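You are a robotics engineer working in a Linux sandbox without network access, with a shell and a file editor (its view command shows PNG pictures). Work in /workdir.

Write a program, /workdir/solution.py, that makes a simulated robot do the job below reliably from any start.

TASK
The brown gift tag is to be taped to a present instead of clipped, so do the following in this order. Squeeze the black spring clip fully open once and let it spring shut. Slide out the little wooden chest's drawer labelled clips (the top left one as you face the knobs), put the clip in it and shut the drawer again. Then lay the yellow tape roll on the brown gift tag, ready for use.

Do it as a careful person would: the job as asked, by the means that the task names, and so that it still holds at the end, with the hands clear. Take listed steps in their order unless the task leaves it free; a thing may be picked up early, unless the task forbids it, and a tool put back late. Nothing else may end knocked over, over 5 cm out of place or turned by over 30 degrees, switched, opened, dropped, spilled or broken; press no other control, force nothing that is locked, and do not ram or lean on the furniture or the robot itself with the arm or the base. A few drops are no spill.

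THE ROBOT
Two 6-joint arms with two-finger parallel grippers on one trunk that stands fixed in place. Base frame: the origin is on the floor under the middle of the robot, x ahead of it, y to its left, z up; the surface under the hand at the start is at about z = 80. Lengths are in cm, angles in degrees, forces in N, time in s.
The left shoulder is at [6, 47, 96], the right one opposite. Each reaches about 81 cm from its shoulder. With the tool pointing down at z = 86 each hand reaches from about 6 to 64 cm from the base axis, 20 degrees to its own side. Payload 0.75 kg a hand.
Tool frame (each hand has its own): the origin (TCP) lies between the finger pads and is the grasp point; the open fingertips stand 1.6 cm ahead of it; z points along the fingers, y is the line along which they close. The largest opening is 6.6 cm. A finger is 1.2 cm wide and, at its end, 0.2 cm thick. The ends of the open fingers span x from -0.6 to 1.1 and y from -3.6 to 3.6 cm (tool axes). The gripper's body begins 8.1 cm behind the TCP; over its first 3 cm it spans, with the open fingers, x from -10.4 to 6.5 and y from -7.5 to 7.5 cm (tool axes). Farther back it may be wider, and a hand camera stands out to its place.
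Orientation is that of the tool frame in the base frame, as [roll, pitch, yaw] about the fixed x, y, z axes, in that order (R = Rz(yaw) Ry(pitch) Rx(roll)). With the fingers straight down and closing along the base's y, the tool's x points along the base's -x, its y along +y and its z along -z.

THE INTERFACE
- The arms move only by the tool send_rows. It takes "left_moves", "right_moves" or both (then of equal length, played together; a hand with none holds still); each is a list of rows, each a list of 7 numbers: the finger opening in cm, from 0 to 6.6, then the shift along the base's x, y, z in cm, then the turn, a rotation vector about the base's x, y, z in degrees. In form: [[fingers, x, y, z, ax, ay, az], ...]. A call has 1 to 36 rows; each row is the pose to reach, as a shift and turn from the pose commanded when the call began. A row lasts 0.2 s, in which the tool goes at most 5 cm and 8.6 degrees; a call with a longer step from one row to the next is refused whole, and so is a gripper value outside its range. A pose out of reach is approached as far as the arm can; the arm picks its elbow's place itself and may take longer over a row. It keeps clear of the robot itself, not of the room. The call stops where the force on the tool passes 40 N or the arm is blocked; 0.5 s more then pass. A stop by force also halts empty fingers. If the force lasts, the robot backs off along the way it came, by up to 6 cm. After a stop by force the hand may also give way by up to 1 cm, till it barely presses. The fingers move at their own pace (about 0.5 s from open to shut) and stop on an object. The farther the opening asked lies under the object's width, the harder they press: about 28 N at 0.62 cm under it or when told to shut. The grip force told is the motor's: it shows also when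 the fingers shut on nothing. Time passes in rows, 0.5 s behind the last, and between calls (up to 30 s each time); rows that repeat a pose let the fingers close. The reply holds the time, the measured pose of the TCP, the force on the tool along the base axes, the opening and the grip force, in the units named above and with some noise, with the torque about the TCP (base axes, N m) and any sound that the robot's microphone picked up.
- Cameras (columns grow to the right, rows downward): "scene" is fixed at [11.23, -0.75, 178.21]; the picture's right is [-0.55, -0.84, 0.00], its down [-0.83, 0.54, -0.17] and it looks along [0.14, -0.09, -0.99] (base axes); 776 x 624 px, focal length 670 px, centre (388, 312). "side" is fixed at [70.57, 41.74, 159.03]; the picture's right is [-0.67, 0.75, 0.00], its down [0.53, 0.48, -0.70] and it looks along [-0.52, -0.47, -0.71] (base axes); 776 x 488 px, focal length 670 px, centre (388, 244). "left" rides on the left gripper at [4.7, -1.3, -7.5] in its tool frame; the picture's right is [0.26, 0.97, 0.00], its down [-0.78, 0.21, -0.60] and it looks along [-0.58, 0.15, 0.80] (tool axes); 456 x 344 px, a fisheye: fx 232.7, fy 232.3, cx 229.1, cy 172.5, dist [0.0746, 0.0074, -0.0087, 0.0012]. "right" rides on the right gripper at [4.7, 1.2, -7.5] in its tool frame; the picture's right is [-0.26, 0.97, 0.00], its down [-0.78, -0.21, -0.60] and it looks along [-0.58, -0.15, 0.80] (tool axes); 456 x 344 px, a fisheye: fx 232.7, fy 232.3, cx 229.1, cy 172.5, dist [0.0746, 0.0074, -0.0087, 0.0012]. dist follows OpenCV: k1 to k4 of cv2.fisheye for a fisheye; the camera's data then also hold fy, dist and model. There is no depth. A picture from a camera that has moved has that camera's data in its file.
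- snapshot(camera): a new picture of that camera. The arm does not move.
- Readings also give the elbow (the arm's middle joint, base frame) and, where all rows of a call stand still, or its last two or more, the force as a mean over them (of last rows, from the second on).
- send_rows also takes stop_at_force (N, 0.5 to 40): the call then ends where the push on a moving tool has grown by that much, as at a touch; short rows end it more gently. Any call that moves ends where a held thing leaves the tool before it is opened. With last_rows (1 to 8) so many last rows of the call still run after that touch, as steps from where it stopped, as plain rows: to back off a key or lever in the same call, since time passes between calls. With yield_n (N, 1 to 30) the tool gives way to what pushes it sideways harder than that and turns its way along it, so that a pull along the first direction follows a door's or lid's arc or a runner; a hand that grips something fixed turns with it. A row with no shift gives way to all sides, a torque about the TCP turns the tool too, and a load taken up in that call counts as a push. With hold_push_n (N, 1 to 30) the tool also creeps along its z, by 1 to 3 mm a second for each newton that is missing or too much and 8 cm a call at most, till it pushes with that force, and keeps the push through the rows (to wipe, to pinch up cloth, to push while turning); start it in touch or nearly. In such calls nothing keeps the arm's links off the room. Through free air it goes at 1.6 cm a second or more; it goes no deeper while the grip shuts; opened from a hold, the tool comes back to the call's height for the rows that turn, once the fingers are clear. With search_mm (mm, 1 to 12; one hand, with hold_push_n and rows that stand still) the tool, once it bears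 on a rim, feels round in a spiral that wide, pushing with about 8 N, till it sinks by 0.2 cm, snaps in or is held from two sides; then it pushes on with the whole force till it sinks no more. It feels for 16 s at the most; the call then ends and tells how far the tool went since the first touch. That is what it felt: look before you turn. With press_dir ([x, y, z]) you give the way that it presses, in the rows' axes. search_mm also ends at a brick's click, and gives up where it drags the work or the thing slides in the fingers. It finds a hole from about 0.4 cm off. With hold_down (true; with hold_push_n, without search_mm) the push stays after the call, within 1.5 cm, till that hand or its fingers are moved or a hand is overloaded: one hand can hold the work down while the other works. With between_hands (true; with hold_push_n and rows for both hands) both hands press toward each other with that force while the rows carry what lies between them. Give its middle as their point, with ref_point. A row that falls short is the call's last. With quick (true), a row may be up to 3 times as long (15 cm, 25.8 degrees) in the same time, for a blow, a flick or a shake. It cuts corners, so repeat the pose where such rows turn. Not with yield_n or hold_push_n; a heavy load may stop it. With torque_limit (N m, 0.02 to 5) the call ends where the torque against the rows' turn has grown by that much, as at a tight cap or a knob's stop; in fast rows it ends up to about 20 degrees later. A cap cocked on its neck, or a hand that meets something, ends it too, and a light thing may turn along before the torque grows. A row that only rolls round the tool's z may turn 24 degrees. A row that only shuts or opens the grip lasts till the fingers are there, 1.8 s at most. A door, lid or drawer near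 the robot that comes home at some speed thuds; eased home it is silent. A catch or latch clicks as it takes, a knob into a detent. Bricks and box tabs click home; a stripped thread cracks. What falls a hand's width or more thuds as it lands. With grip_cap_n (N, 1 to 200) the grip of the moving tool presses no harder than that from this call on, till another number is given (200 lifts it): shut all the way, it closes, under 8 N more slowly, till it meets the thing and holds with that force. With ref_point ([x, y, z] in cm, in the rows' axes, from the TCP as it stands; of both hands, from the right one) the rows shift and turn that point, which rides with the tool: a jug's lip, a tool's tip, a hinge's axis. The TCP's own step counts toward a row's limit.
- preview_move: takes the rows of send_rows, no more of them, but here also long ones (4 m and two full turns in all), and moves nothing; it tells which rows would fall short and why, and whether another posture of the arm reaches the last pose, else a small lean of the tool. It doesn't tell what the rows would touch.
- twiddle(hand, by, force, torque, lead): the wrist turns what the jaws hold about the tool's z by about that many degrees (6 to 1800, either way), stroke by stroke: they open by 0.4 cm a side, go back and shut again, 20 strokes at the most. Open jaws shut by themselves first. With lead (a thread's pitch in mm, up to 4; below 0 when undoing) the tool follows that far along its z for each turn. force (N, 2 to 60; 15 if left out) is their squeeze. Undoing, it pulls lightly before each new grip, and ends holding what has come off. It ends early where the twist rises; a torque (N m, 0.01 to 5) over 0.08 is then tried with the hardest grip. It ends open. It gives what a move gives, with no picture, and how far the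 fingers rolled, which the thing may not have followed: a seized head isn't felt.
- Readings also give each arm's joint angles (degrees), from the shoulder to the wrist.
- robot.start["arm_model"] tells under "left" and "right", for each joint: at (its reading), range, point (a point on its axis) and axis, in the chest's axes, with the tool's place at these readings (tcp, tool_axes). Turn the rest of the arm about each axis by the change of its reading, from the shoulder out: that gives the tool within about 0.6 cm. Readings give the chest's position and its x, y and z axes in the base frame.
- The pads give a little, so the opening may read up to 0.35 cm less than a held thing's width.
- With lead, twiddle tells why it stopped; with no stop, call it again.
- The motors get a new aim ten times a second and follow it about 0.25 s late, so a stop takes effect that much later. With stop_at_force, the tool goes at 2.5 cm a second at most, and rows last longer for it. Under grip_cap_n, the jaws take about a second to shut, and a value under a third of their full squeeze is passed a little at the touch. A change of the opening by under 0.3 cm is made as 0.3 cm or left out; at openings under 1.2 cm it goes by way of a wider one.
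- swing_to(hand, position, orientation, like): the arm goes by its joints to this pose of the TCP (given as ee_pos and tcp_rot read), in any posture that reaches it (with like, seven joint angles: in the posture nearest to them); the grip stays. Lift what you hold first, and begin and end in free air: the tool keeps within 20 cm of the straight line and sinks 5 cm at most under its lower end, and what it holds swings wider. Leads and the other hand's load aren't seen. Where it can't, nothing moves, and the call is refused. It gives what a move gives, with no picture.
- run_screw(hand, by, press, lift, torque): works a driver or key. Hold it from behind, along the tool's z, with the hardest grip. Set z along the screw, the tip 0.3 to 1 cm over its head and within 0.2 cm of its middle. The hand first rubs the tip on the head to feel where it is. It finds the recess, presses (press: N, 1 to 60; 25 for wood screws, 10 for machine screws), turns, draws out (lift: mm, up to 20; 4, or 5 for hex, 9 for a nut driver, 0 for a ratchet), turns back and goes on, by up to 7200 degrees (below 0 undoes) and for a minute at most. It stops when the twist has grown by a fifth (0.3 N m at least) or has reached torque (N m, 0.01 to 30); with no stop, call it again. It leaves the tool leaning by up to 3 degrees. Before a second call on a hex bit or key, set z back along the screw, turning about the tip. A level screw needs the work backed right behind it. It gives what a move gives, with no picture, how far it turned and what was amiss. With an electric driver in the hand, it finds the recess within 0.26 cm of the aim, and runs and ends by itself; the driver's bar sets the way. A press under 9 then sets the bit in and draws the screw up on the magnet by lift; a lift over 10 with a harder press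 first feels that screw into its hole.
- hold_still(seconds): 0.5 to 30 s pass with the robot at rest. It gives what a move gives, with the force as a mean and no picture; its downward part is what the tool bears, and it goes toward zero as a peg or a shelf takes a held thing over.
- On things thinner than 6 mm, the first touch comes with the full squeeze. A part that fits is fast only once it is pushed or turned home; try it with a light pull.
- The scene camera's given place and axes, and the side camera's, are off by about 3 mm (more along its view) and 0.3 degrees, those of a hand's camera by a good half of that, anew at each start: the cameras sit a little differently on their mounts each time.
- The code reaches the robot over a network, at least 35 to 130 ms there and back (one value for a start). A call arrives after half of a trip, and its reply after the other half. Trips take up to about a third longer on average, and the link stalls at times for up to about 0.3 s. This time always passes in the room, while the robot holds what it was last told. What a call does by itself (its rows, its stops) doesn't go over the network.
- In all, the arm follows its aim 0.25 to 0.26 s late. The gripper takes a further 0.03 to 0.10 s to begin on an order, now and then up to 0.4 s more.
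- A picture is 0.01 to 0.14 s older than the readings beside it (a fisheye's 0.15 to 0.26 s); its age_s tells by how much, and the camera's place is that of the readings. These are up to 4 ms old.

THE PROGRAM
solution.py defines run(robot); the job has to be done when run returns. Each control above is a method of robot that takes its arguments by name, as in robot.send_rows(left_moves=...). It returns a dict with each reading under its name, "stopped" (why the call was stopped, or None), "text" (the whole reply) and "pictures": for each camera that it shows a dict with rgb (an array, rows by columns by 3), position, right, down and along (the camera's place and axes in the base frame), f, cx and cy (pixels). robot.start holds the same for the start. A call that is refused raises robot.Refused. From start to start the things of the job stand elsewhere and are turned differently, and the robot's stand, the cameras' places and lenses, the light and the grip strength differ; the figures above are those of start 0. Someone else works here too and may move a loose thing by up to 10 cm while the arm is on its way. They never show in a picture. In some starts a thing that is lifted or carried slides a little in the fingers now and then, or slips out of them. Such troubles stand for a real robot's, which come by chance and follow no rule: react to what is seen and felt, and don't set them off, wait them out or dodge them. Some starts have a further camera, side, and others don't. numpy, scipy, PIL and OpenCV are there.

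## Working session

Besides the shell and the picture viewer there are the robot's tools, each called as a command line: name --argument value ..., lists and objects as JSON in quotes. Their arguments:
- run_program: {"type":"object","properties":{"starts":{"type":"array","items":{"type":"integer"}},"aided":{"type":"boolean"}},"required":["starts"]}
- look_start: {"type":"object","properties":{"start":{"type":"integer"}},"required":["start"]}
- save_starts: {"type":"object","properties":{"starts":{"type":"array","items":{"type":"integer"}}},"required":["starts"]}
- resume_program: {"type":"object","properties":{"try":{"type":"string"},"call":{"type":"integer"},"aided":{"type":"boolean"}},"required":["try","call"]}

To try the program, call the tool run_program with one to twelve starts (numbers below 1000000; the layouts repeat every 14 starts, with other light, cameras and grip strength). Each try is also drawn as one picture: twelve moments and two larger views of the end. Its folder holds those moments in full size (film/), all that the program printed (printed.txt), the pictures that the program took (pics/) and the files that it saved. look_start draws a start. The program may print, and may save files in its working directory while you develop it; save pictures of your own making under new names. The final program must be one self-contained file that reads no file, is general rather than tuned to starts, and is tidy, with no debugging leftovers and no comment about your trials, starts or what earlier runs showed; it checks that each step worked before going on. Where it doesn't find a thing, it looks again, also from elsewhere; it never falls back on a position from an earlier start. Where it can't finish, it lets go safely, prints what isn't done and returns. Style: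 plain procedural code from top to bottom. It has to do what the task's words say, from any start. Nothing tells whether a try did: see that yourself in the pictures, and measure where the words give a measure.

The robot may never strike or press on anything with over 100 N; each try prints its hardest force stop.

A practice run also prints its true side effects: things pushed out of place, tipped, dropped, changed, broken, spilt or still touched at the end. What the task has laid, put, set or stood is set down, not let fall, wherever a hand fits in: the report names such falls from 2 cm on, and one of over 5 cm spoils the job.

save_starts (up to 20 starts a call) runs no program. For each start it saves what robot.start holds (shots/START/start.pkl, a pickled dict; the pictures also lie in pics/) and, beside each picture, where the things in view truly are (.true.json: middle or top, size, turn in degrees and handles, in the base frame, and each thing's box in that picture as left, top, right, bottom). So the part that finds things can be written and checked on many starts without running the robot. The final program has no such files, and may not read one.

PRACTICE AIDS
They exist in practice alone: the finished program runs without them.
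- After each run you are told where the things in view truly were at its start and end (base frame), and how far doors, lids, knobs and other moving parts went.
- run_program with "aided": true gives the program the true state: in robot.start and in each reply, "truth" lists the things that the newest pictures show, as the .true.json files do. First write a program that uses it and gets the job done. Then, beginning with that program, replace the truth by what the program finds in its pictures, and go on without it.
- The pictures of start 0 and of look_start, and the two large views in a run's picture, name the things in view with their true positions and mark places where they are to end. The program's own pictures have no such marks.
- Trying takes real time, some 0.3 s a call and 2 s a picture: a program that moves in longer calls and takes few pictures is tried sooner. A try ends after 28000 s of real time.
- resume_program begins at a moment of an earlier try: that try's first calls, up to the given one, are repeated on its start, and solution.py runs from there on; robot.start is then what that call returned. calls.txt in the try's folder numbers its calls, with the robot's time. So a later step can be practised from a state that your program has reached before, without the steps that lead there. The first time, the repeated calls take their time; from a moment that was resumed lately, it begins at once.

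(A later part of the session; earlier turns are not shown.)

View /workdir/dev/v.png

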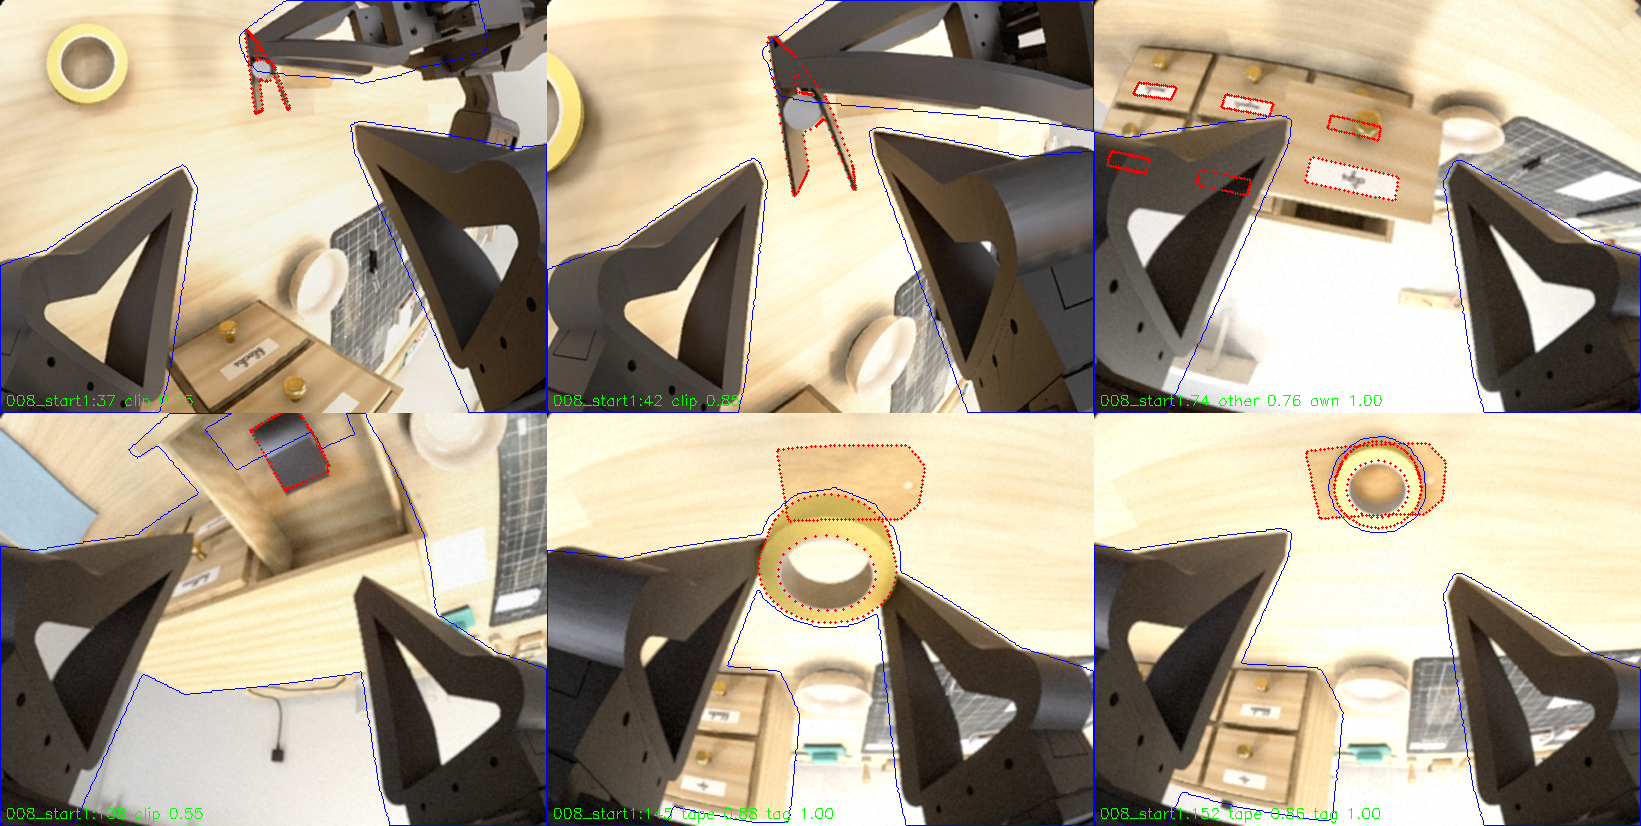

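```bash
cd /workdir; ls; wc -l src/*.py; cat src/00_head.py src/10_geom.py src/20_move.py
```

```text
__pycache__
dev
pics
runs
shots
solution.py
src
start0
   64 src/00_head.py
  141 src/10_geom.py
  126 src/20_move.py
   75 src/25_plan.py
  135 src/30_see.py
  147 src/40_find.py
   84 src/45_take.py
  199 src/50_job.py
  971 total
"""Squeeze the spring clip, put it away in the clips drawer, and lay the tape roll on the gift tag.

Lengths are in cm, angles in degrees, forces in N. A pose is a 4 x 4 matrix in the base frame.
Things are found by fitting their outlines to pictures. The left hand holds the clip while the
right one pinches it; the left hand then works the drawer and lays the tape.
"""
import itertools

import cv2
import numpy as np
from numpy.linalg import inv, norm
from scipy.ndimage import map_coordinates
from scipy.optimize import least_squares
from scipy.spatial.transform import Rotation

TABLE = 80.0
WIDE = 6.6

# Half the play that friction leaves in each joint, and how far each joint's reading may be off.
JOINT_PLAY = np.array([0.2, 0.55, 0.3, 0.25, 0.25, 0.25])
JOINT_DOUBT = np.array([0.8, 0.8, 1.2, 1.8, 1.8, 3.0])

# The corners of a finger in the tool frame, with y counted from the gripping face.
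FINGER = np.array([[0.83, 0, 1.67], [-0.13, 0, 1.68], [-2.45, 0.62, -4.9], [1.87, 0.55, -3.38],
                   [1.87, 2.36, -3.38], [0.83, 0.29, 1.67], [3.0, 0.7, -5.4], [3.0, 2.8, -5.4],
                   [-2.45, 0.9, -8.1], [3.0, 0.9, -8.1], [-2.45, 4.2, -8.1], [3.0, 4.2, -8.1],
                   [-2.45, 2.8, -4.9], [3.0, 4.2, -5.8]])
FINGER_FACES = [[0, 1, 2, 3], [0, 5, 4, 3]]
FINGER_SOLIDS = FINGER_FACES + [[2, 3, 4, 6, 7, 12], [2, 6, 7, 8, 9, 10, 11, 12, 13]]
# The rest of a hand, as the low and high corners of boxes: camera, rail, housing and bracket.
HAND_BOXES = [[[3.6, -2.6, -10], [6.5, 2.6, -6.5]], [[-3, -7.5, -11], [3, 7.5, -8.1]],
              [[-4, -4, -20], [4, 4, -11]], [[-10.4, -2.3, -13], [-6, 2.3, -8.4]]]

# The clip: x runs from its mouth to its levers, y along its hinge, z up from its flat plate.
CLIP_WIDTH = 3.2
CLIP_PLATE = [[-2.2, 0], [2.4, 0], [2.4, 0.09], [-2.2, 0.09]]
CLIP_JAW = [[-2.2, 0.09], [-0.28, 1.12], [2.4, 1.8], [2.4, 1.89], [-0.3, 1.21], [-2.2, 0.17]]
CLIP_HINGE, CLIP_BARREL = np.array([0, 0, 0.65]), 0.55

TAPE_RADIUS, TAPE_CORE, TAPE_HEIGHT = 2.4, 1.7, 1.5
TAG_RIM = [[-4, -2.3], [2.95, -2.3], [4, -1.22], [4, 1.22], [2.95, 2.3], [-4, 2.3]]

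# The chest: the origin is the head of its top left knob with the drawer shut; x points into
# the chest, y to the left and z up.
KNOB_HEIGHT = 11.2
DRAWER_PLACES = np.array([[0, -10.8 * column, -7.9 * row] for row in range(2) for column in range(3)])
LABEL = np.array([[1.45, -2.52, 2.08], [1.45, 2.52, 2.08], [1.45, 2.52, 3.54], [1.45, -2.52, 3.54]])
CHEST_BOXES = np.array([[[1.9, -27.3, -11.2], [17, 5.7, 5.3]], [[-0.8, -22.4, -0.8], [2, -10, 0.8]],
                        [[-0.8, -22.4, -8.7], [2, 0.8, -7.1]]])
DRAWER_BOXES = np.array([[[-0.8, -0.8, -0.8], [1.5, 0.8, 0.8]], [[1.45, -4.95, -2.45], [2, 4.95, 4.55]],
                         [[2, -4.95, -2.45], [2.9, 4.95, 2.45]], [[2, 4.45, -2.45], [15, 4.95, 2.45]],
                         [[2, -4.95, -2.45], [15, -4.45, 2.45]]])
DRAWER_FLOOR, DRAWER_OUT = -2.1, 10.0


class Setback(Exception):
    """A step did not go as it should."""


def expect(condition, trouble):
    if not condition:
        raise Setback(trouble)


# ---------------------------------------------------------------- frames

def rot(degrees):
    """Rotation matrix of a rotation vector."""
    return cv2.Rodrigues(np.radians(np.asarray(degrees, float)))[0]


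def frame(position=(0, 0, 0), axes=np.eye(3)):
    pose = np.eye(4)
    pose[:3, :3], pose[:3, 3] = axes, position
    return pose


def apply(pose, points):
    return np.asarray(points, float) @ pose[:3, :3].T + pose[:3, 3]


def gap(start, end):
    """Shift and turn from one pose to another, in base axes."""
    turn = Rotation.from_matrix(end[:3, :3] @ start[:3, :3].T)
    return np.r_[end[:3, 3] - start[:3, 3], turn.as_rotvec(degrees=True)]


def moved(pose, shift, turn=(0, 0, 0)):
    """A pose shifted, and turned about its own origin, in base axes."""
    return frame(pose[:3, 3] + shift, rot(turn) @ pose[:3, :3])


def heading(vector):
    return np.degrees(np.arctan2(vector[1], vector[0]))


def leaning(yaw, tilt):
    """Tool axes with the fingers down, swung by tilt toward the heading yaw."""
    return rot([0, 0, yaw]) @ rot([0, -tilt, 0]) @ np.diag([-1.0, 1.0, -1.0])


def grid(*axes):
    return np.array(list(itertools.product(*axes)), float)


def steps(reach, step):
    """Even steps from -reach to reach."""
    return step * np.arange(-round(reach / step), round(reach / step) + 1)


# ---------------------------------------------------------------- shapes

def circle(radius, count, height=0.0):
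    angles = np.arange(count) * 2 * np.pi / count
    return np.c_[radius * np.cos(angles), radius * np.sin(angles), np.full(count, height)]


def corners(box):
    return grid(*np.transpose(box))


def strip(first, second):
    """The four-cornered faces between two closed rims."""
    return list(np.stack([first, np.roll(first, -1, 0), np.roll(second, -1, 0), second], 1))


def rim(face, spacing):
    """Points all round a polygon, and the way the rim runs at each."""
    points, ways = [], []
    for a, b in zip(face, np.roll(face, -1, 0)):
        count = max(1, round(norm(b - a) / spacing))
        points.append(a + np.outer((np.arange(count) + 0.5) / count, b - a))
        ways.append(np.tile((b - a) / norm(b - a), (count, 1)))
    return np.vstack(points), np.vstack(ways)


def shape(faces):
    """A body given by its faces, made ready for drawing its outline."""
    points, ways = (np.vstack(part) for part in zip(*(rim(face, 0.25) for face in faces)))
    single = np.unique(points.round(3), axis=0, return_index=True)[1]
    borders = [np.linspace(face, np.roll(face, -1, 0), 5, False, axis=1).reshape(-1, 3) for face in faces]
    return {"points": points[single], "ways": ways[single], "borders": np.vstack(borders),
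            "ends": np.cumsum([len(border) for border in borders])[:-1]}


def bands(face, inward, outward):
    """Pairs of points just inside and just outside a flat convex polygon."""
    points, ways = rim(face, 0.8)
    normals = np.cross(ways, np.cross(face[1] - face[0], face[2] - face[1]))
    normals /= norm(normals, axis=1, keepdims=True)
    return np.stack([points - inward * normals, points + outward * normals])


def fingers(parts, opening):
    """These parts of a finger, for both fingers at an opening."""
    return [(FINGER[part] + [0, opening / 2, 0]) * [1, side, 1] for side in (1, -1) for part in parts]


def hand_points(opening):
    """Points on the edges of a hand, in its tool frame."""
    edges = [pair for solid in fingers(FINGER_SOLIDS, opening) for pair in itertools.combinations(solid, 2)]
    edges += [(a, b) for box in HAND_BOXES for a, b in itertools.combinations(corners(box), 2)
              if (a != b).sum() == 1]
    points = np.vstack([np.linspace(a, b, int(norm(b - a) / 0.9) + 2) for a, b in edges])
    return points[np.unique(np.round(points / 0.5), axis=0, return_index=True)[1]]


def clip_faces():
    faces = []
    for profile in (CLIP_PLATE, CLIP_JAW, circle(CLIP_BARREL, 10)[:, :2] + CLIP_HINGE[::2]):
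        ends = [np.insert(np.array(profile, float), 1, side * CLIP_WIDTH / 2, 1) for side in (1, -1)]
        faces += ends + strip(*ends)
    return faces


def tape_faces():
    """The yellow of the roll as it is seen from its -x side."""
    top = circle(TAPE_RADIUS, 32, TAPE_HEIGHT)
    return strip(top, circle(TAPE_CORE, 32, TAPE_HEIGHT)) + strip(top, circle(TAPE_RADIUS, 32))[7:25]


CLIP_ON_BACK = frame([-0.2, 0, 1.25], rot([180, 0, 0]) @ rot([0, 14.1, 0]))

# The pinching hand in the clip's frame: along the hinge, a little from the levers' end.
PINCH = frame([2.65, -1.0, 0.8], rot([0, -7, 0]) @ rot([0, 0, 15]) @ [[-1, 0, 0], [0, 0, 1], [0, 1, 0]])

# Each thing is low in its blend of red, green and blue, by at least its contrast. Its bands,
# tried at its yaws, tell roughly where it is; its rests are the ways in which it can lie there.
CLIP = {"name": "clip", "blend": (1, 0, 0), "contrast": 0.1, "shape": shape(clip_faces()), "yaws": range(0, 180, 20),
        "bands": bands(np.array([[-2.3, -1.6, 0.8], [2.3, -1.6, 0.8], [2.3, 1.6, 0.8], [-2.3, 1.6, 0.8]]),
                       0.7, 0.9),
        "rests": [frame(axes=rot([0, 0, yaw])) @ rest for yaw in (0, 180) for rest in (
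            frame(), CLIP_ON_BACK, frame([0, 0.7, 1.6], rot([90, 0, 0])), frame([0, -0.7, 1.6], rot([-90, 0, 0])))]}
TAPE = {"name": "tape", "blend": (0, -1, 1), "contrast": 0.04, "shape": shape(tape_faces()), "yaws": [0], "rests": [frame()],
        "bands": np.stack([np.vstack([circle(radius, 16, TAPE_HEIGHT) for radius in radii])
                           for radii in ((2.05, 2.05), (3.6, 1.2))])}
TAG = {"name": "tag", "blend": (0.3, 0, 1), "contrast": 0.03, "shape": shape([np.insert(TAG_RIM, 2, 0, 1)]),
       "yaws": range(0, 180, 15), "bands": bands(np.insert(TAG_RIM, 2, 0, 1), 0.6, 0.6),
       "rests": [frame(), frame(axes=rot([0, 0, 180]))]}
LABELS = {"blend": (1, 0, -1), "contrast": 0.04, "shape": shape([LABEL + place for place in DRAWER_PLACES]),
          "bands": np.hstack([bands(LABEL + place, 0.6, 0.6)[:, ::2] for place in DRAWER_PLACES])}
OWN_LABEL, OTHER_LABELS = shape([LABEL]), shape([LABEL + place for place in DRAWER_PLACES[1:]])
TAPE_SOLID = np.vstack([circle(TAPE_RADIUS + 0.1, 12, height) for height in (0, TAPE_HEIGHT)])


# ---------------------------------------------------------------- arms

def kinematics(hand, joints):
    """The tool's pose at these joint angles, and its shift and turn for a degree of each joint."""
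    link, pivots, axes = np.eye(4), [], []
    for pivot, axis, angle in zip(hand["pivots"], hand["axes"], joints - hand["zero"]):
        pivots.append(apply(link, pivot))
        axes.append(link[:3, :3] @ axis)
        turn = rot(axis * angle)
        link = link @ frame(pivot - turn @ pivot, turn)
    pose = link @ hand["home"]
    return pose, np.vstack([np.radians(np.cross(axes, pose[:3, 3] - pivots)).T, np.transpose(axes)])


def solve(hand, pose, joints):
    """Joint angles for a pose, near the given ones, and whether they reach it."""
    weights = np.repeat([1, 0.3], 3)
    for _ in range(25):
        now, slope = kinematics(hand, joints)
        miss, slope = gap(now, pose) * weights, slope * weights[:, None]
        if abs(miss).max() < 0.005:
            return joints, True
        step = np.linalg.solve(slope.T @ slope + 1e-4 * np.eye(6), slope.T @ miss)
        joints = joints + step * min(1, 25 / abs(step).max())
    return joints, False


def posture(hand, pose):
    """The joint angles that give the tool this pose; None if it is out of easy reach."""
    joints = np.array([hand["zero"][0], 15, 90, 0, 70, 0.0])
    now, slope = kinematics(hand, joints)
    shoulder = hand["pivots"][0]
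    joints[0] += slope[5, 0] * (heading(pose[:3, 3] - shoulder) - heading(now[:3, 3] - shoulder))
    now, slope = kinematics(hand, joints)
    joints[5] = gap(now, pose)[3:] @ slope[3:, 5]
    joints, reached = solve(hand, pose, joints)
    joints = (joints + 180) % 360 - 180
    low, high = hand["range"].T
    easy = (joints > low + 9).all() and (joints < high - 9).all() and joints[2] > 25 and joints[4] > 12
    return joints if reached and easy else None


def read(hand, reply):
    """Take over a reply's readings of this hand."""
    name = hand["name"]
    axes = Rotation.from_euler("xyz", reply[name + "_tcp_rot"], degrees=True).as_matrix()
    hand["read"] = frame(reply[name + "_ee_pos"], axes)
    hand["joints"] = solve(hand, hand["read"], np.delete(reply[name + "_joint angles"], 2))[0]
    hand["pose"] = kinematics(hand, hand["joints"] + hand["bias"])[0]
    hand["opening"] = reply[name + "_opening"]


def new_hand(robot, name):
    model = robot.start["arm_model"][name]
    trunk = frame(robot.start["chest position"], np.transpose(robot.start["chest axes"]))
    hand = {"robot": robot, "name": name, "side": 1 if name == "left" else -1,
            "grip": WIDE, "load": None, "bias": np.zeros(6), "lead": np.zeros(6),
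            "zero": np.delete(model["at"], 2), "range": np.delete(model["range"], 2, 0),
            "pivots": apply(trunk, np.delete(model["point"], 2, 0)),
            "axes": np.delete(model["axis"], 2, 0) @ trunk[:3, :3].T,
            "home": trunk @ frame(model["tcp"], np.transpose(model["tool_axes"]))}
    read(hand, robot.start)
    hand["mount"] = inv(hand["read"]) @ camera_pose(robot.start["pictures"][name])
    return hand


def send(hand, shifts, **options):
    """Play rows of shifts and turns; tells whether they ran to their end."""
    rows = [[hand["grip"], *map(float, shift)] for shift in shifts]
    reply = hand["robot"].send_rows(**{hand["name"] + "_moves": rows}, **options)
    read(hand, reply)
    if hand["load"] and hand["opening"] < hand["load"]["width"] / 2:
        name, hand["load"] = hand["load"]["name"], None
        raise Setback(f"the {name} slipped out of the {hand['name']} hand")
    return not reply["stopped"]


def set_grip(hand, opening, force=200):
    hand["grip"] = opening
    send(hand, np.zeros((3, 6)), grip_cap_n=force)


def path(hand, start, end, pace):
    """Poses on the straight line between two poses, turning as the joints would; None if out of reach."""
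    first = hand["joints"] + hand["bias"] if start is hand["pose"] else posture(hand, start)
    last = posture(hand, end)
    if first is None or last is None:
        return None
    turn = max(norm(kinematics(hand, at)[1][3:] @ (last - first)) for at in np.linspace(first, last, 5))
    count = int(max(norm(end[:3, 3] - start[:3, 3]), turn / 2) / pace) + 1
    return [frame(start[:3, 3] + share * (end - start)[:3, 3],
                  kinematics(hand, first + share * (last - first))[0][:3, :3])
            for share in np.arange(1, count + 1) / count]


def move(hand, target, pace=2.7, **options):
    """Go straight to a pose at pace cm a row, leading each joint by what its friction holds back."""
    for _ in range(6):
        poses = path(hand, hand["pose"], target, pace)
        expect(poses, f"a place is out of the {hand['name']} hand's reach")
        joints, lead, rows = hand["joints"], hand["lead"], []
        for pose in poses[:26]:
            aim = solve(hand, pose, joints + hand["bias"])[0] - hand["bias"]
            lead = np.where(abs(aim - joints) > 0.08, JOINT_PLAY * np.sign(aim - joints), lead)
            rows.append(gap(hand["read"], kinematics(hand, aim + lead - hand["lead"])[0]))
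            joints = aim
        hand["lead"] = lead
        ended = send(hand, rows + rows[-1:] * 2, **options)
        if not ended or len(poses) <= 26:
            return ended
    return False


def go(hand, target, within=0.15, pace=2.7):
    """Go to a pose in free air, and correct until the readings agree with it."""
    for _ in range(5):
        if norm(gap(hand["pose"], target) * np.repeat([1, 0.1], 3)) < within:
            return
        expect(move(hand, target, pace), f"the {hand['name']} arm was stopped on its way")


def backed(pose, distance):
    """A tool pose drawn back along its fingers."""
    return pose @ frame([0, 0, -distance])
```

```bash
cd /workdir; cat src/25_plan.py src/30_see.py src/40_find.py
```

```text
# ---------------------------------------------------------------- keeping clear

def drawer_pose(world):
    return world["chest"] @ frame([-world["out"], 0, 0])


def chest_boxes(world):
    return np.vstack([CHEST_BOXES, DRAWER_BOXES - [world["out"], 0, 0]])


def clearance(world, points, tape=False):
    """How far a set of points, or each of several sets, stays from the chest and, if asked, the tape."""
    bodies = [(world["chest"], chest_boxes(world))] if "chest" in world else []
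    if tape and "tape" in world:
        bodies.append((world["tape"], [np.array([TAPE_SOLID.min(0), TAPE_SOLID.max(0)])]))
    least = np.full(points.shape[:-2], np.inf)
    for pose, boxes in bodies:
        local = apply(inv(pose), points)
        for low, high in boxes:
            beyond = np.maximum(low - local, local - high)
            distance = norm(np.maximum(beyond, 0), axis=-1) + np.minimum(beyond.max(-1), 0)
            least = np.minimum(least, distance.min(-1))
    return least


def laden_points(hand, opening):
    """Points on a hand and on what it holds, in its tool frame."""
    load = [apply(hand["load"]["pose"], hand["load"]["points"])] if hand["load"] else []
    return np.vstack([hand_points(opening)] + load)


def travel(hand, world, target, within=0.3):
    """Go to a pose by the lowest way that keeps clear of the table and the chest."""
    points = laden_points(hand, max(hand["grip"], hand["opening"]))

    def room(poses):
        placed = np.array([apply(pose, points) for pose in poses])
        return min(clearance(world, placed).min(), placed[..., 2].min() - TABLE)

    needed = min(2.0, room([hand["pose"], target]) - 0.3)
    for height in [None] + list(TABLE + np.arange(6, 32, 4)):
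        stops = [hand["pose"], target]
        if height:
            stops[1:1] = [moved(pose, [0, 0, height - pose[2, 3]]) for pose in stops if pose[2, 3] < height]
        legs = [path(hand, start, end, 1.5) for start, end in zip(stops, stops[1:])]
        if all(legs) and room(sum(legs, [])) > needed:
            for stop in stops[1:-1]:
                go(hand, stop, 1.5)
            return go(hand, target, within)
    raise Setback(f"the {hand['name']} hand has no clear way")


def park(hand, world):
    """Take a hand out of the way and out of the scene camera's view."""
    travel(hand, world, frame([28, 42 * hand["side"], TABLE + 28], leaning(0, 0)), 3)


def choose(hand, world, poses, costs, tape=False):
    """The cheapest of these poses that the hand can come to along its fingers, or None."""
    points = laden_points(hand, hand["opening"] + 1.5 if hand["load"] else WIDE)
    rooms = np.array([clearance(world, np.array([apply(backed(pose, back), points) for back in (0, 4, 9)]),
                                tape).min() for pose in poses])
    for best in np.argsort(np.array(costs) - 20 * np.minimum(rooms, 2)):
        if rooms[best] > 0.4 and all(posture(hand, backed(poses[best], back)) is not None for back in (-1, 9)):
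            return poses[best]
    return None


def grasp(axes, point, height):
    """The tool pose with the ends of the pads over a point and the fingertips at a height."""
    position = point - axes @ [0.35, 0, 1.2]
    position[2] = height - (FINGER[:2] @ axes[2]).min()
    return frame(position, axes)


# ---------------------------------------------------------------- pictures

def camera_pose(picture):
    return frame(picture["position"], np.transpose([picture["right"], picture["down"], picture["along"]]))


def snapshot(robot, camera):
    view = dict(robot.snapshot(camera=camera)["pictures"][camera])
    view["pose"] = camera_pose(view)
    view["hidden"] = np.zeros(view["rgb"].shape[:2], bool)
    return view


def project(view, points):
    """Pixels of points given in the base frame."""
    x, y, z = np.moveaxis(apply(inv(view["pose"]), points), -1, 0)
    if view.get("model") == "fisheye":
        radius = np.hypot(x, y) + 1e-9
        angle = np.minimum(np.arctan2(radius, z), 1.6)
        scale = angle * np.polyval(np.r_[view["dist"][::-1], 1], angle ** 2) / radius
    else:
        scale = 1 / np.maximum(z, 1e-3)
    return np.stack([view["f"] * scale * x + view["cx"],
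                     view.get("fy", view["f"]) * scale * y + view["cy"]], -1)


def hide(view, solids, pose, margin=3):
    """The view with the pixels masked that these convex solids cover."""
    mask = np.zeros(view["hidden"].shape, np.uint8)
    for solid in solids:
        edges = [np.linspace(a, b, 5) for a, b in itertools.combinations(solid, 2)]
        pixels = project(view, apply(pose, np.vstack(edges)))
        cv2.fillConvexPoly(mask, cv2.convexHull(np.int32(np.clip(pixels, -2000, 2000).round())), 1)
    disc = cv2.getStructuringElement(cv2.MORPH_ELLIPSE, (2 * margin + 1, 2 * margin + 1))
    return dict(view, hidden=view["hidden"] | (cv2.dilate(mask, disc) > 0))


def look(hand):
    """A new picture of this hand's camera, with its own fingers masked."""
    view = snapshot(hand["robot"], hand["name"])
    view["pose"] = hand["pose"] @ hand["mount"]
    return hide(view, fingers(FINGER_SOLIDS, hand["opening"]), hand["pose"])


def channel(view, thing):
    """The thing's blend of colours in units of its contrast; not a number where it is masked."""
    smooth = cv2.GaussianBlur(view["rgb"].astype(np.float32), (0, 0), 0.6)
    image = smooth @ np.float32(thing["blend"]) / np.percentile(smooth[::4, ::4, 0], 85)
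    return np.where(view["hidden"], np.nan, image / thing["contrast"])


def sample(image, pixels, order=1):
    return map_coordinates(image, [pixels[..., 1], pixels[..., 0]], order=order, cval=np.nan)


def outline(view, body, pose):
    """Points of a shape that lie on its silhouette, with their outward normals in the picture."""
    pixels = project(view, apply(pose, body["points"]))
    normals = (project(view, apply(pose, body["points"] + 0.01 * body["ways"])) - pixels)[:, ::-1] * [1, -1]
    normals /= norm(normals, axis=1, keepdims=True) + 1e-9
    borders = project(view, apply(pose, body["borders"]))
    corner = borders.min(0) - 3
    zoom = min(6.0, 700 / (borders.max(0) - corner).max())
    mask = np.zeros(((borders.max(0) - corner + 3) * zoom + 1).astype(int)[::-1], np.float32)
    for border in np.split(np.int32((borders - corner) * zoom * 16), body["ends"]):
        cv2.fillPoly(mask, [border], 1.0, shift=4)
    ahead, behind = (sample(mask, (pixels - corner) * zoom + way * normals) > 0.5 for way in (2.5, -2.5))
    keep = ahead != behind
    return body["points"][keep], np.where(ahead[:, None], -normals, normals)[keep]


def find_edges(image, pixels, normals, reach):
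    """Where the image rises most along each normal, and how far that edge is trusted (0 to 1)."""
    offsets = steps(reach + 1, 0.25)
    profile = sample(image, pixels[:, None] + offsets[:, None] * normals[:, None])
    rise, offsets = np.nan_to_num(profile[:, 8:] - profile[:, :-8]), offsets[4:-4]
    best = np.argmax(rise * (1 - 0.5 * (offsets / reach) ** 2), 1)
    height = rise[np.arange(len(best)), best]
    near = np.maximum(rise - 0.6 * height[:, None], 0) * (abs(offsets - offsets[best, None]) <= 2)
    found = (near @ offsets) / (near.sum(1) + 1e-9)
    return pixels + found[:, None] * normals, np.clip(height - 0.5, 0, 1)


def align(view, image, body, start, doubt, reach, axes=np.eye(3)):
    """Fit a shape to the edges within reach of its outline, beginning at the pose start.

    doubt tells how far start may be off, along and about the given axes.
    Returns a score from 0 to 1, the share of the outline that lies on an edge, and the pose.
    """
    ways, step = np.kron(np.eye(2), axes) * doubt, np.zeros(6)
    scale = view["f"] / norm(start[:3, 3] - view["pose"][:3, 3])

    def place(trial):
        return moved(start, *np.split(ways @ trial, 2))

    for width in np.maximum(2, reach * scale * np.array([1, 0.6, 0.3, 0.1, 0])):
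        points, normals = outline(view, body, place(step))
        pixels = project(view, apply(place(step), points))
        seen = np.isfinite(sample(image, pixels + 2 * normals) + sample(image, pixels - 2 * normals))
        if seen.sum() < 10:
            return 0.0, start
        points, normals = points[seen], normals[seen]
        edges, trust = find_edges(image, pixels[seen], normals, width)
        tried = step + 0.01 * np.vstack([np.zeros(6), np.eye(6)])
        misses = np.array([((project(view, apply(place(t), points)) - edges) * normals).sum(1) for t in tried])
        slope, change = (misses[1:] - misses[0]).T * 100, np.zeros(6)
        for _ in range(5):
            miss = misses[0] + slope @ change
            weighed = slope.T * trust * min(1.0, 50 / len(points)) / ((width / 3) ** 2 + miss ** 2)
            change = -np.linalg.solve(weighed @ slope + np.eye(6), weighed @ misses[0] + step)
        step = step + change
    share = np.mean(trust / (1 + (miss / 1.2) ** 4))
    return share * min(1.0, seen.mean() / 0.5) / (1 + (step @ step / 80) ** 2), place(step)


def best_fit(view, image, body, starts, doubt, reach, axes=np.eye(3)):
    return max((align(view, image, body, start, doubt, reach, axes) for start in starts),
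               key=lambda fit: fit[0], default=(0.0, None))


def scan(view, image, thing, poses, shifts, count):
    """The shifted poses, at most count, at which the thing's bands show the most contrast."""
    scores = []
    for pose in poses:
        inner, outer = sample(image, project(view, apply(pose, thing["bands"])[:, None] + shifts[:, None]), 0)
        scores.append(np.nan_to_num(np.tanh((outer - inner) / 4)).mean(1))
    turns, scores, found = np.argmax(scores, 0), np.max(scores, 0), []
    least = max(0.15, 0.6 * scores.max())
    while len(found) < count and scores.max() > least:
        best = np.argmax(scores)
        found.append(moved(poses[turns[best]], shifts[best]))
        scores[norm(shifts - shifts[best], axis=1) < 2] = 0
    return found


# ---------------------------------------------------------------- finding things

def locate_camera(hand):
    """Find where the camera sits on the hand from the outline of its open fingers."""
    view = dict(snapshot(hand["robot"], hand["name"]), pose=hand["mount"])
    tips = shape(fingers(FINGER_FACES, hand["opening"]))
    front = tips["points"][:, 2] > -1.6
    tips.update(points=tips["points"][front], ways=tips["ways"][front])
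    score, tool = align(view, channel(view, CLIP), tips, frame(), [0.25] * 3 + [0.15] * 3, 0.5)
    if score > 0.6:
        hand["mount"] = inv(tool) @ hand["mount"]
    return score > 0.6


def find(view, thing, near, reach):
    """Score and pose of a thing that lies level with the point near, within reach (x, y) of it."""
    image = channel(view, thing)
    shifts = grid(steps(reach[0], 0.5), steps(reach[1], 0.5), [0])
    places = scan(view, image, thing, [frame(near, rot([0, 0, yaw])) for yaw in thing["yaws"]], shifts, 3)
    if thing is TAPE:
        places = [facing(view, place) for place in places]
    starts = [place @ rest for place in places for rest in thing["rests"]]
    return best_fit(view, image, thing["shape"], starts, [1, 1, 0.4, 1.5, 1.5, 15], 0.8)


def facing(view, tape):
    """The tape's pose, turned about its axis to show its -x side to the camera."""
    return tape @ frame(axes=rot([0, 0, heading(-apply(inv(tape), view["pose"][:3, 3]))]))


def find_chest(view):
    """Score and pose of the chest, sought by its six labels all over the far side of the table."""
    image = channel(view, LABELS)
    poses = [frame([54, 5, TABLE + KNOB_HEIGHT], rot([0, 0, yaw]) @ rot([roll, 0, 0]))
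             for yaw in steps(12, 12) for roll in steps(7, 3.5)]
    starts = scan(view, image, LABELS, poses, grid(steps(12, 1), steps(18, 1), steps(2, 1)), 6)
    return best_fit(view, image, LABELS["shape"], starts, [3, 3, 3, 6, 6, 10], 1.0)


def calibrate(world):
    """Find the chest's place and the error of each joint's reading from the sightings of the chest."""
    middle = frame(LABEL.mean(0) + DRAWER_PLACES.mean(0))

    def unpack(values):
        chest = frame([values[0], values[1], TABLE + KNOB_HEIGHT], rot([0, 0, values[2]]))
        return chest, {"left": values[3:9] * JOINT_DOUBT, "right": values[9:] * JOINT_DOUBT}

    def misses(values):
        chest, biases = unpack(values)
        found = [gap(kinematics(hand, joints + biases[hand["name"]])[0] @ seen @ middle, chest @ middle)
                 for hand, joints, seen in world["sightings"]]
        return np.r_[np.ravel(found / np.repeat([0.2, 0.5], 3)), values[3:]]

    world["chest"], biases = unpack(least_squares(misses, np.zeros(15)).x)
    for hand, _, _ in world["sightings"]:
        hand["bias"] = biases[hand["name"]]
        hand["pose"] = kinematics(hand, hand["joints"] + hand["bias"])[0]


def survey(hand, world):
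    """Look at the chest from different postures, to find it and to learn this arm's errors."""
    side = hand["side"]
    for y, yaw in ((4, -15), (14, -25), (-4, 5)):
        travel(hand, world, frame([29, y * side, TABLE + 23], leaning(yaw * side, 58)), 2)
        if locate_camera(hand):
            view = look(hand)
            score, chest = find_chest(view)
            if score > 0.8 and np.isfinite(sample(channel(view, LABELS), project(
                    view, apply(chest, LABELS["shape"]["points"])))).mean() > 0.85:
                break
    else:
        raise Setback(f"the {hand['name']} hand does not see the chest")
    world["sightings"].append((hand, hand["joints"], inv(hand["pose"]) @ chest))
    calibrate(world)
    for place, yaw, tilt in (([-13, -2, 6], 0, 45), ([-14, 3, 6], -35, 32), ([-15, -5, 4], -20, 40)):
        place = np.multiply(place, [1, side, 1]) + (DRAWER_PLACES[2] if side < 0 else 0)
        travel(hand, world, world["chest"] @ frame(place, leaning(yaw * side, tilt)), 2)
        view = look(hand)
        starts = [moved(world["chest"], shift) for shift in grid([0], [-1, 1], [-1, 0, 1])]
        score, chest = best_fit(view, channel(view, LABELS), LABELS["shape"], starts, [2, 2, 2, 4, 4, 4], 0.8)
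        if score > 0.8:
            world["sightings"].append((hand, hand["joints"], inv(hand["pose"]) @ chest))
            calibrate(world)


def spot(view, world, thing, near, reach):
    """Note where a thing lies on the table, if this view shows it within reach of a point."""
    if "chest" in world:
        view = hide(view, map(corners, chest_boxes(world)), world["chest"])
    score, pose = find(view, thing, [near[0], near[1], TABLE], reach)
    if score > 0.65:
        world[thing["name"]] = pose
    return score > 0.65


def seek(world, *things):
    """Find things anywhere on the table: with the fixed cameras, else with those on the hands."""
    left, right = world["hands"]
    robot, missing = left["robot"], list(things)
    overlooks = [(hand, frame([x, y * hand["side"], TABLE + 19], leaning(-25 * hand["side"], tilt)))
                 for x, y, tilt in ((25, 22, 5), (24, 6, 15), (34, 20, 20)) for hand in (left, right)]
    for hand in (left, right):
        park(hand, world)
    for source in [name for name in ("scene", "side") if name in robot.start["pictures"]] + overlooks:
        if isinstance(source, str):
            view = snapshot(robot, source)
        else:
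            travel(source[0], world, source[1], 2)
            view = look(source[0])
            park(source[0], world)
        missing = [thing for thing in missing if not spot(view, world, thing, [38, 4], [20, 35])]
        if not missing:
            return
    raise Setback(f"the {missing[0]['name']} is not to be seen")


def see_drawer(hand, world):
    """Look at the labels, and note where the chest stands and how far its clips drawer is out."""
    view = look(hand)
    around = hide(view, map(corners, DRAWER_BOXES[1:]), drawer_pose(world))
    score, chest = align(around, channel(around, LABELS), OTHER_LABELS, world["chest"], [0.6] * 3 + [1] * 3, 0.7)
    slack = 0.03 if score > 0.6 else 0.4
    chest = chest if score > 0.6 else world["chest"]
    starts = [chest @ frame([-out, 0, 0]) for out in np.arange(0, 11, 0.7)]
    score, drawer = best_fit(view, channel(view, LABELS), OWN_LABEL, starts,
                             [1, slack + world["out"] / 50, slack + world["out"] / 50, 0.3, 0.3, 0.3], 0.5,
                             chest[:3, :3])
    expect(score > 0.7, "the clips drawer's label is not to be seen")
    world["out"] = -apply(inv(chest), drawer[:3, 3])[0]
    world["chest"] = frame(apply(drawer, [world["out"], 0, 0]), world["chest"][:3, :3])


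def clip_in_drawer(hand, world):
    """Look down into the open drawer, from up to two sides."""
    middle = apply(drawer_pose(world), [7.4, 0, DRAWER_FLOOR])
    poses = [grasp(leaning(yaw, tilt), middle, middle[2] + 11)
             for yaw in (-45, -20) for tilt in (10, 20, 30, 40)]
    for side in (poses[:4], poses[4:]):
        pose = next((pose for pose in side if posture(hand, pose) is not None), None)
        if pose is not None:
            travel(hand, world, pose, 1)
            view = hide(look(hand), map(corners, chest_boxes(world)), world["chest"], 0)
            if find(view, CLIP, middle, [3.5, 3.5])[0] > 0.55:
                return True
    return False
```

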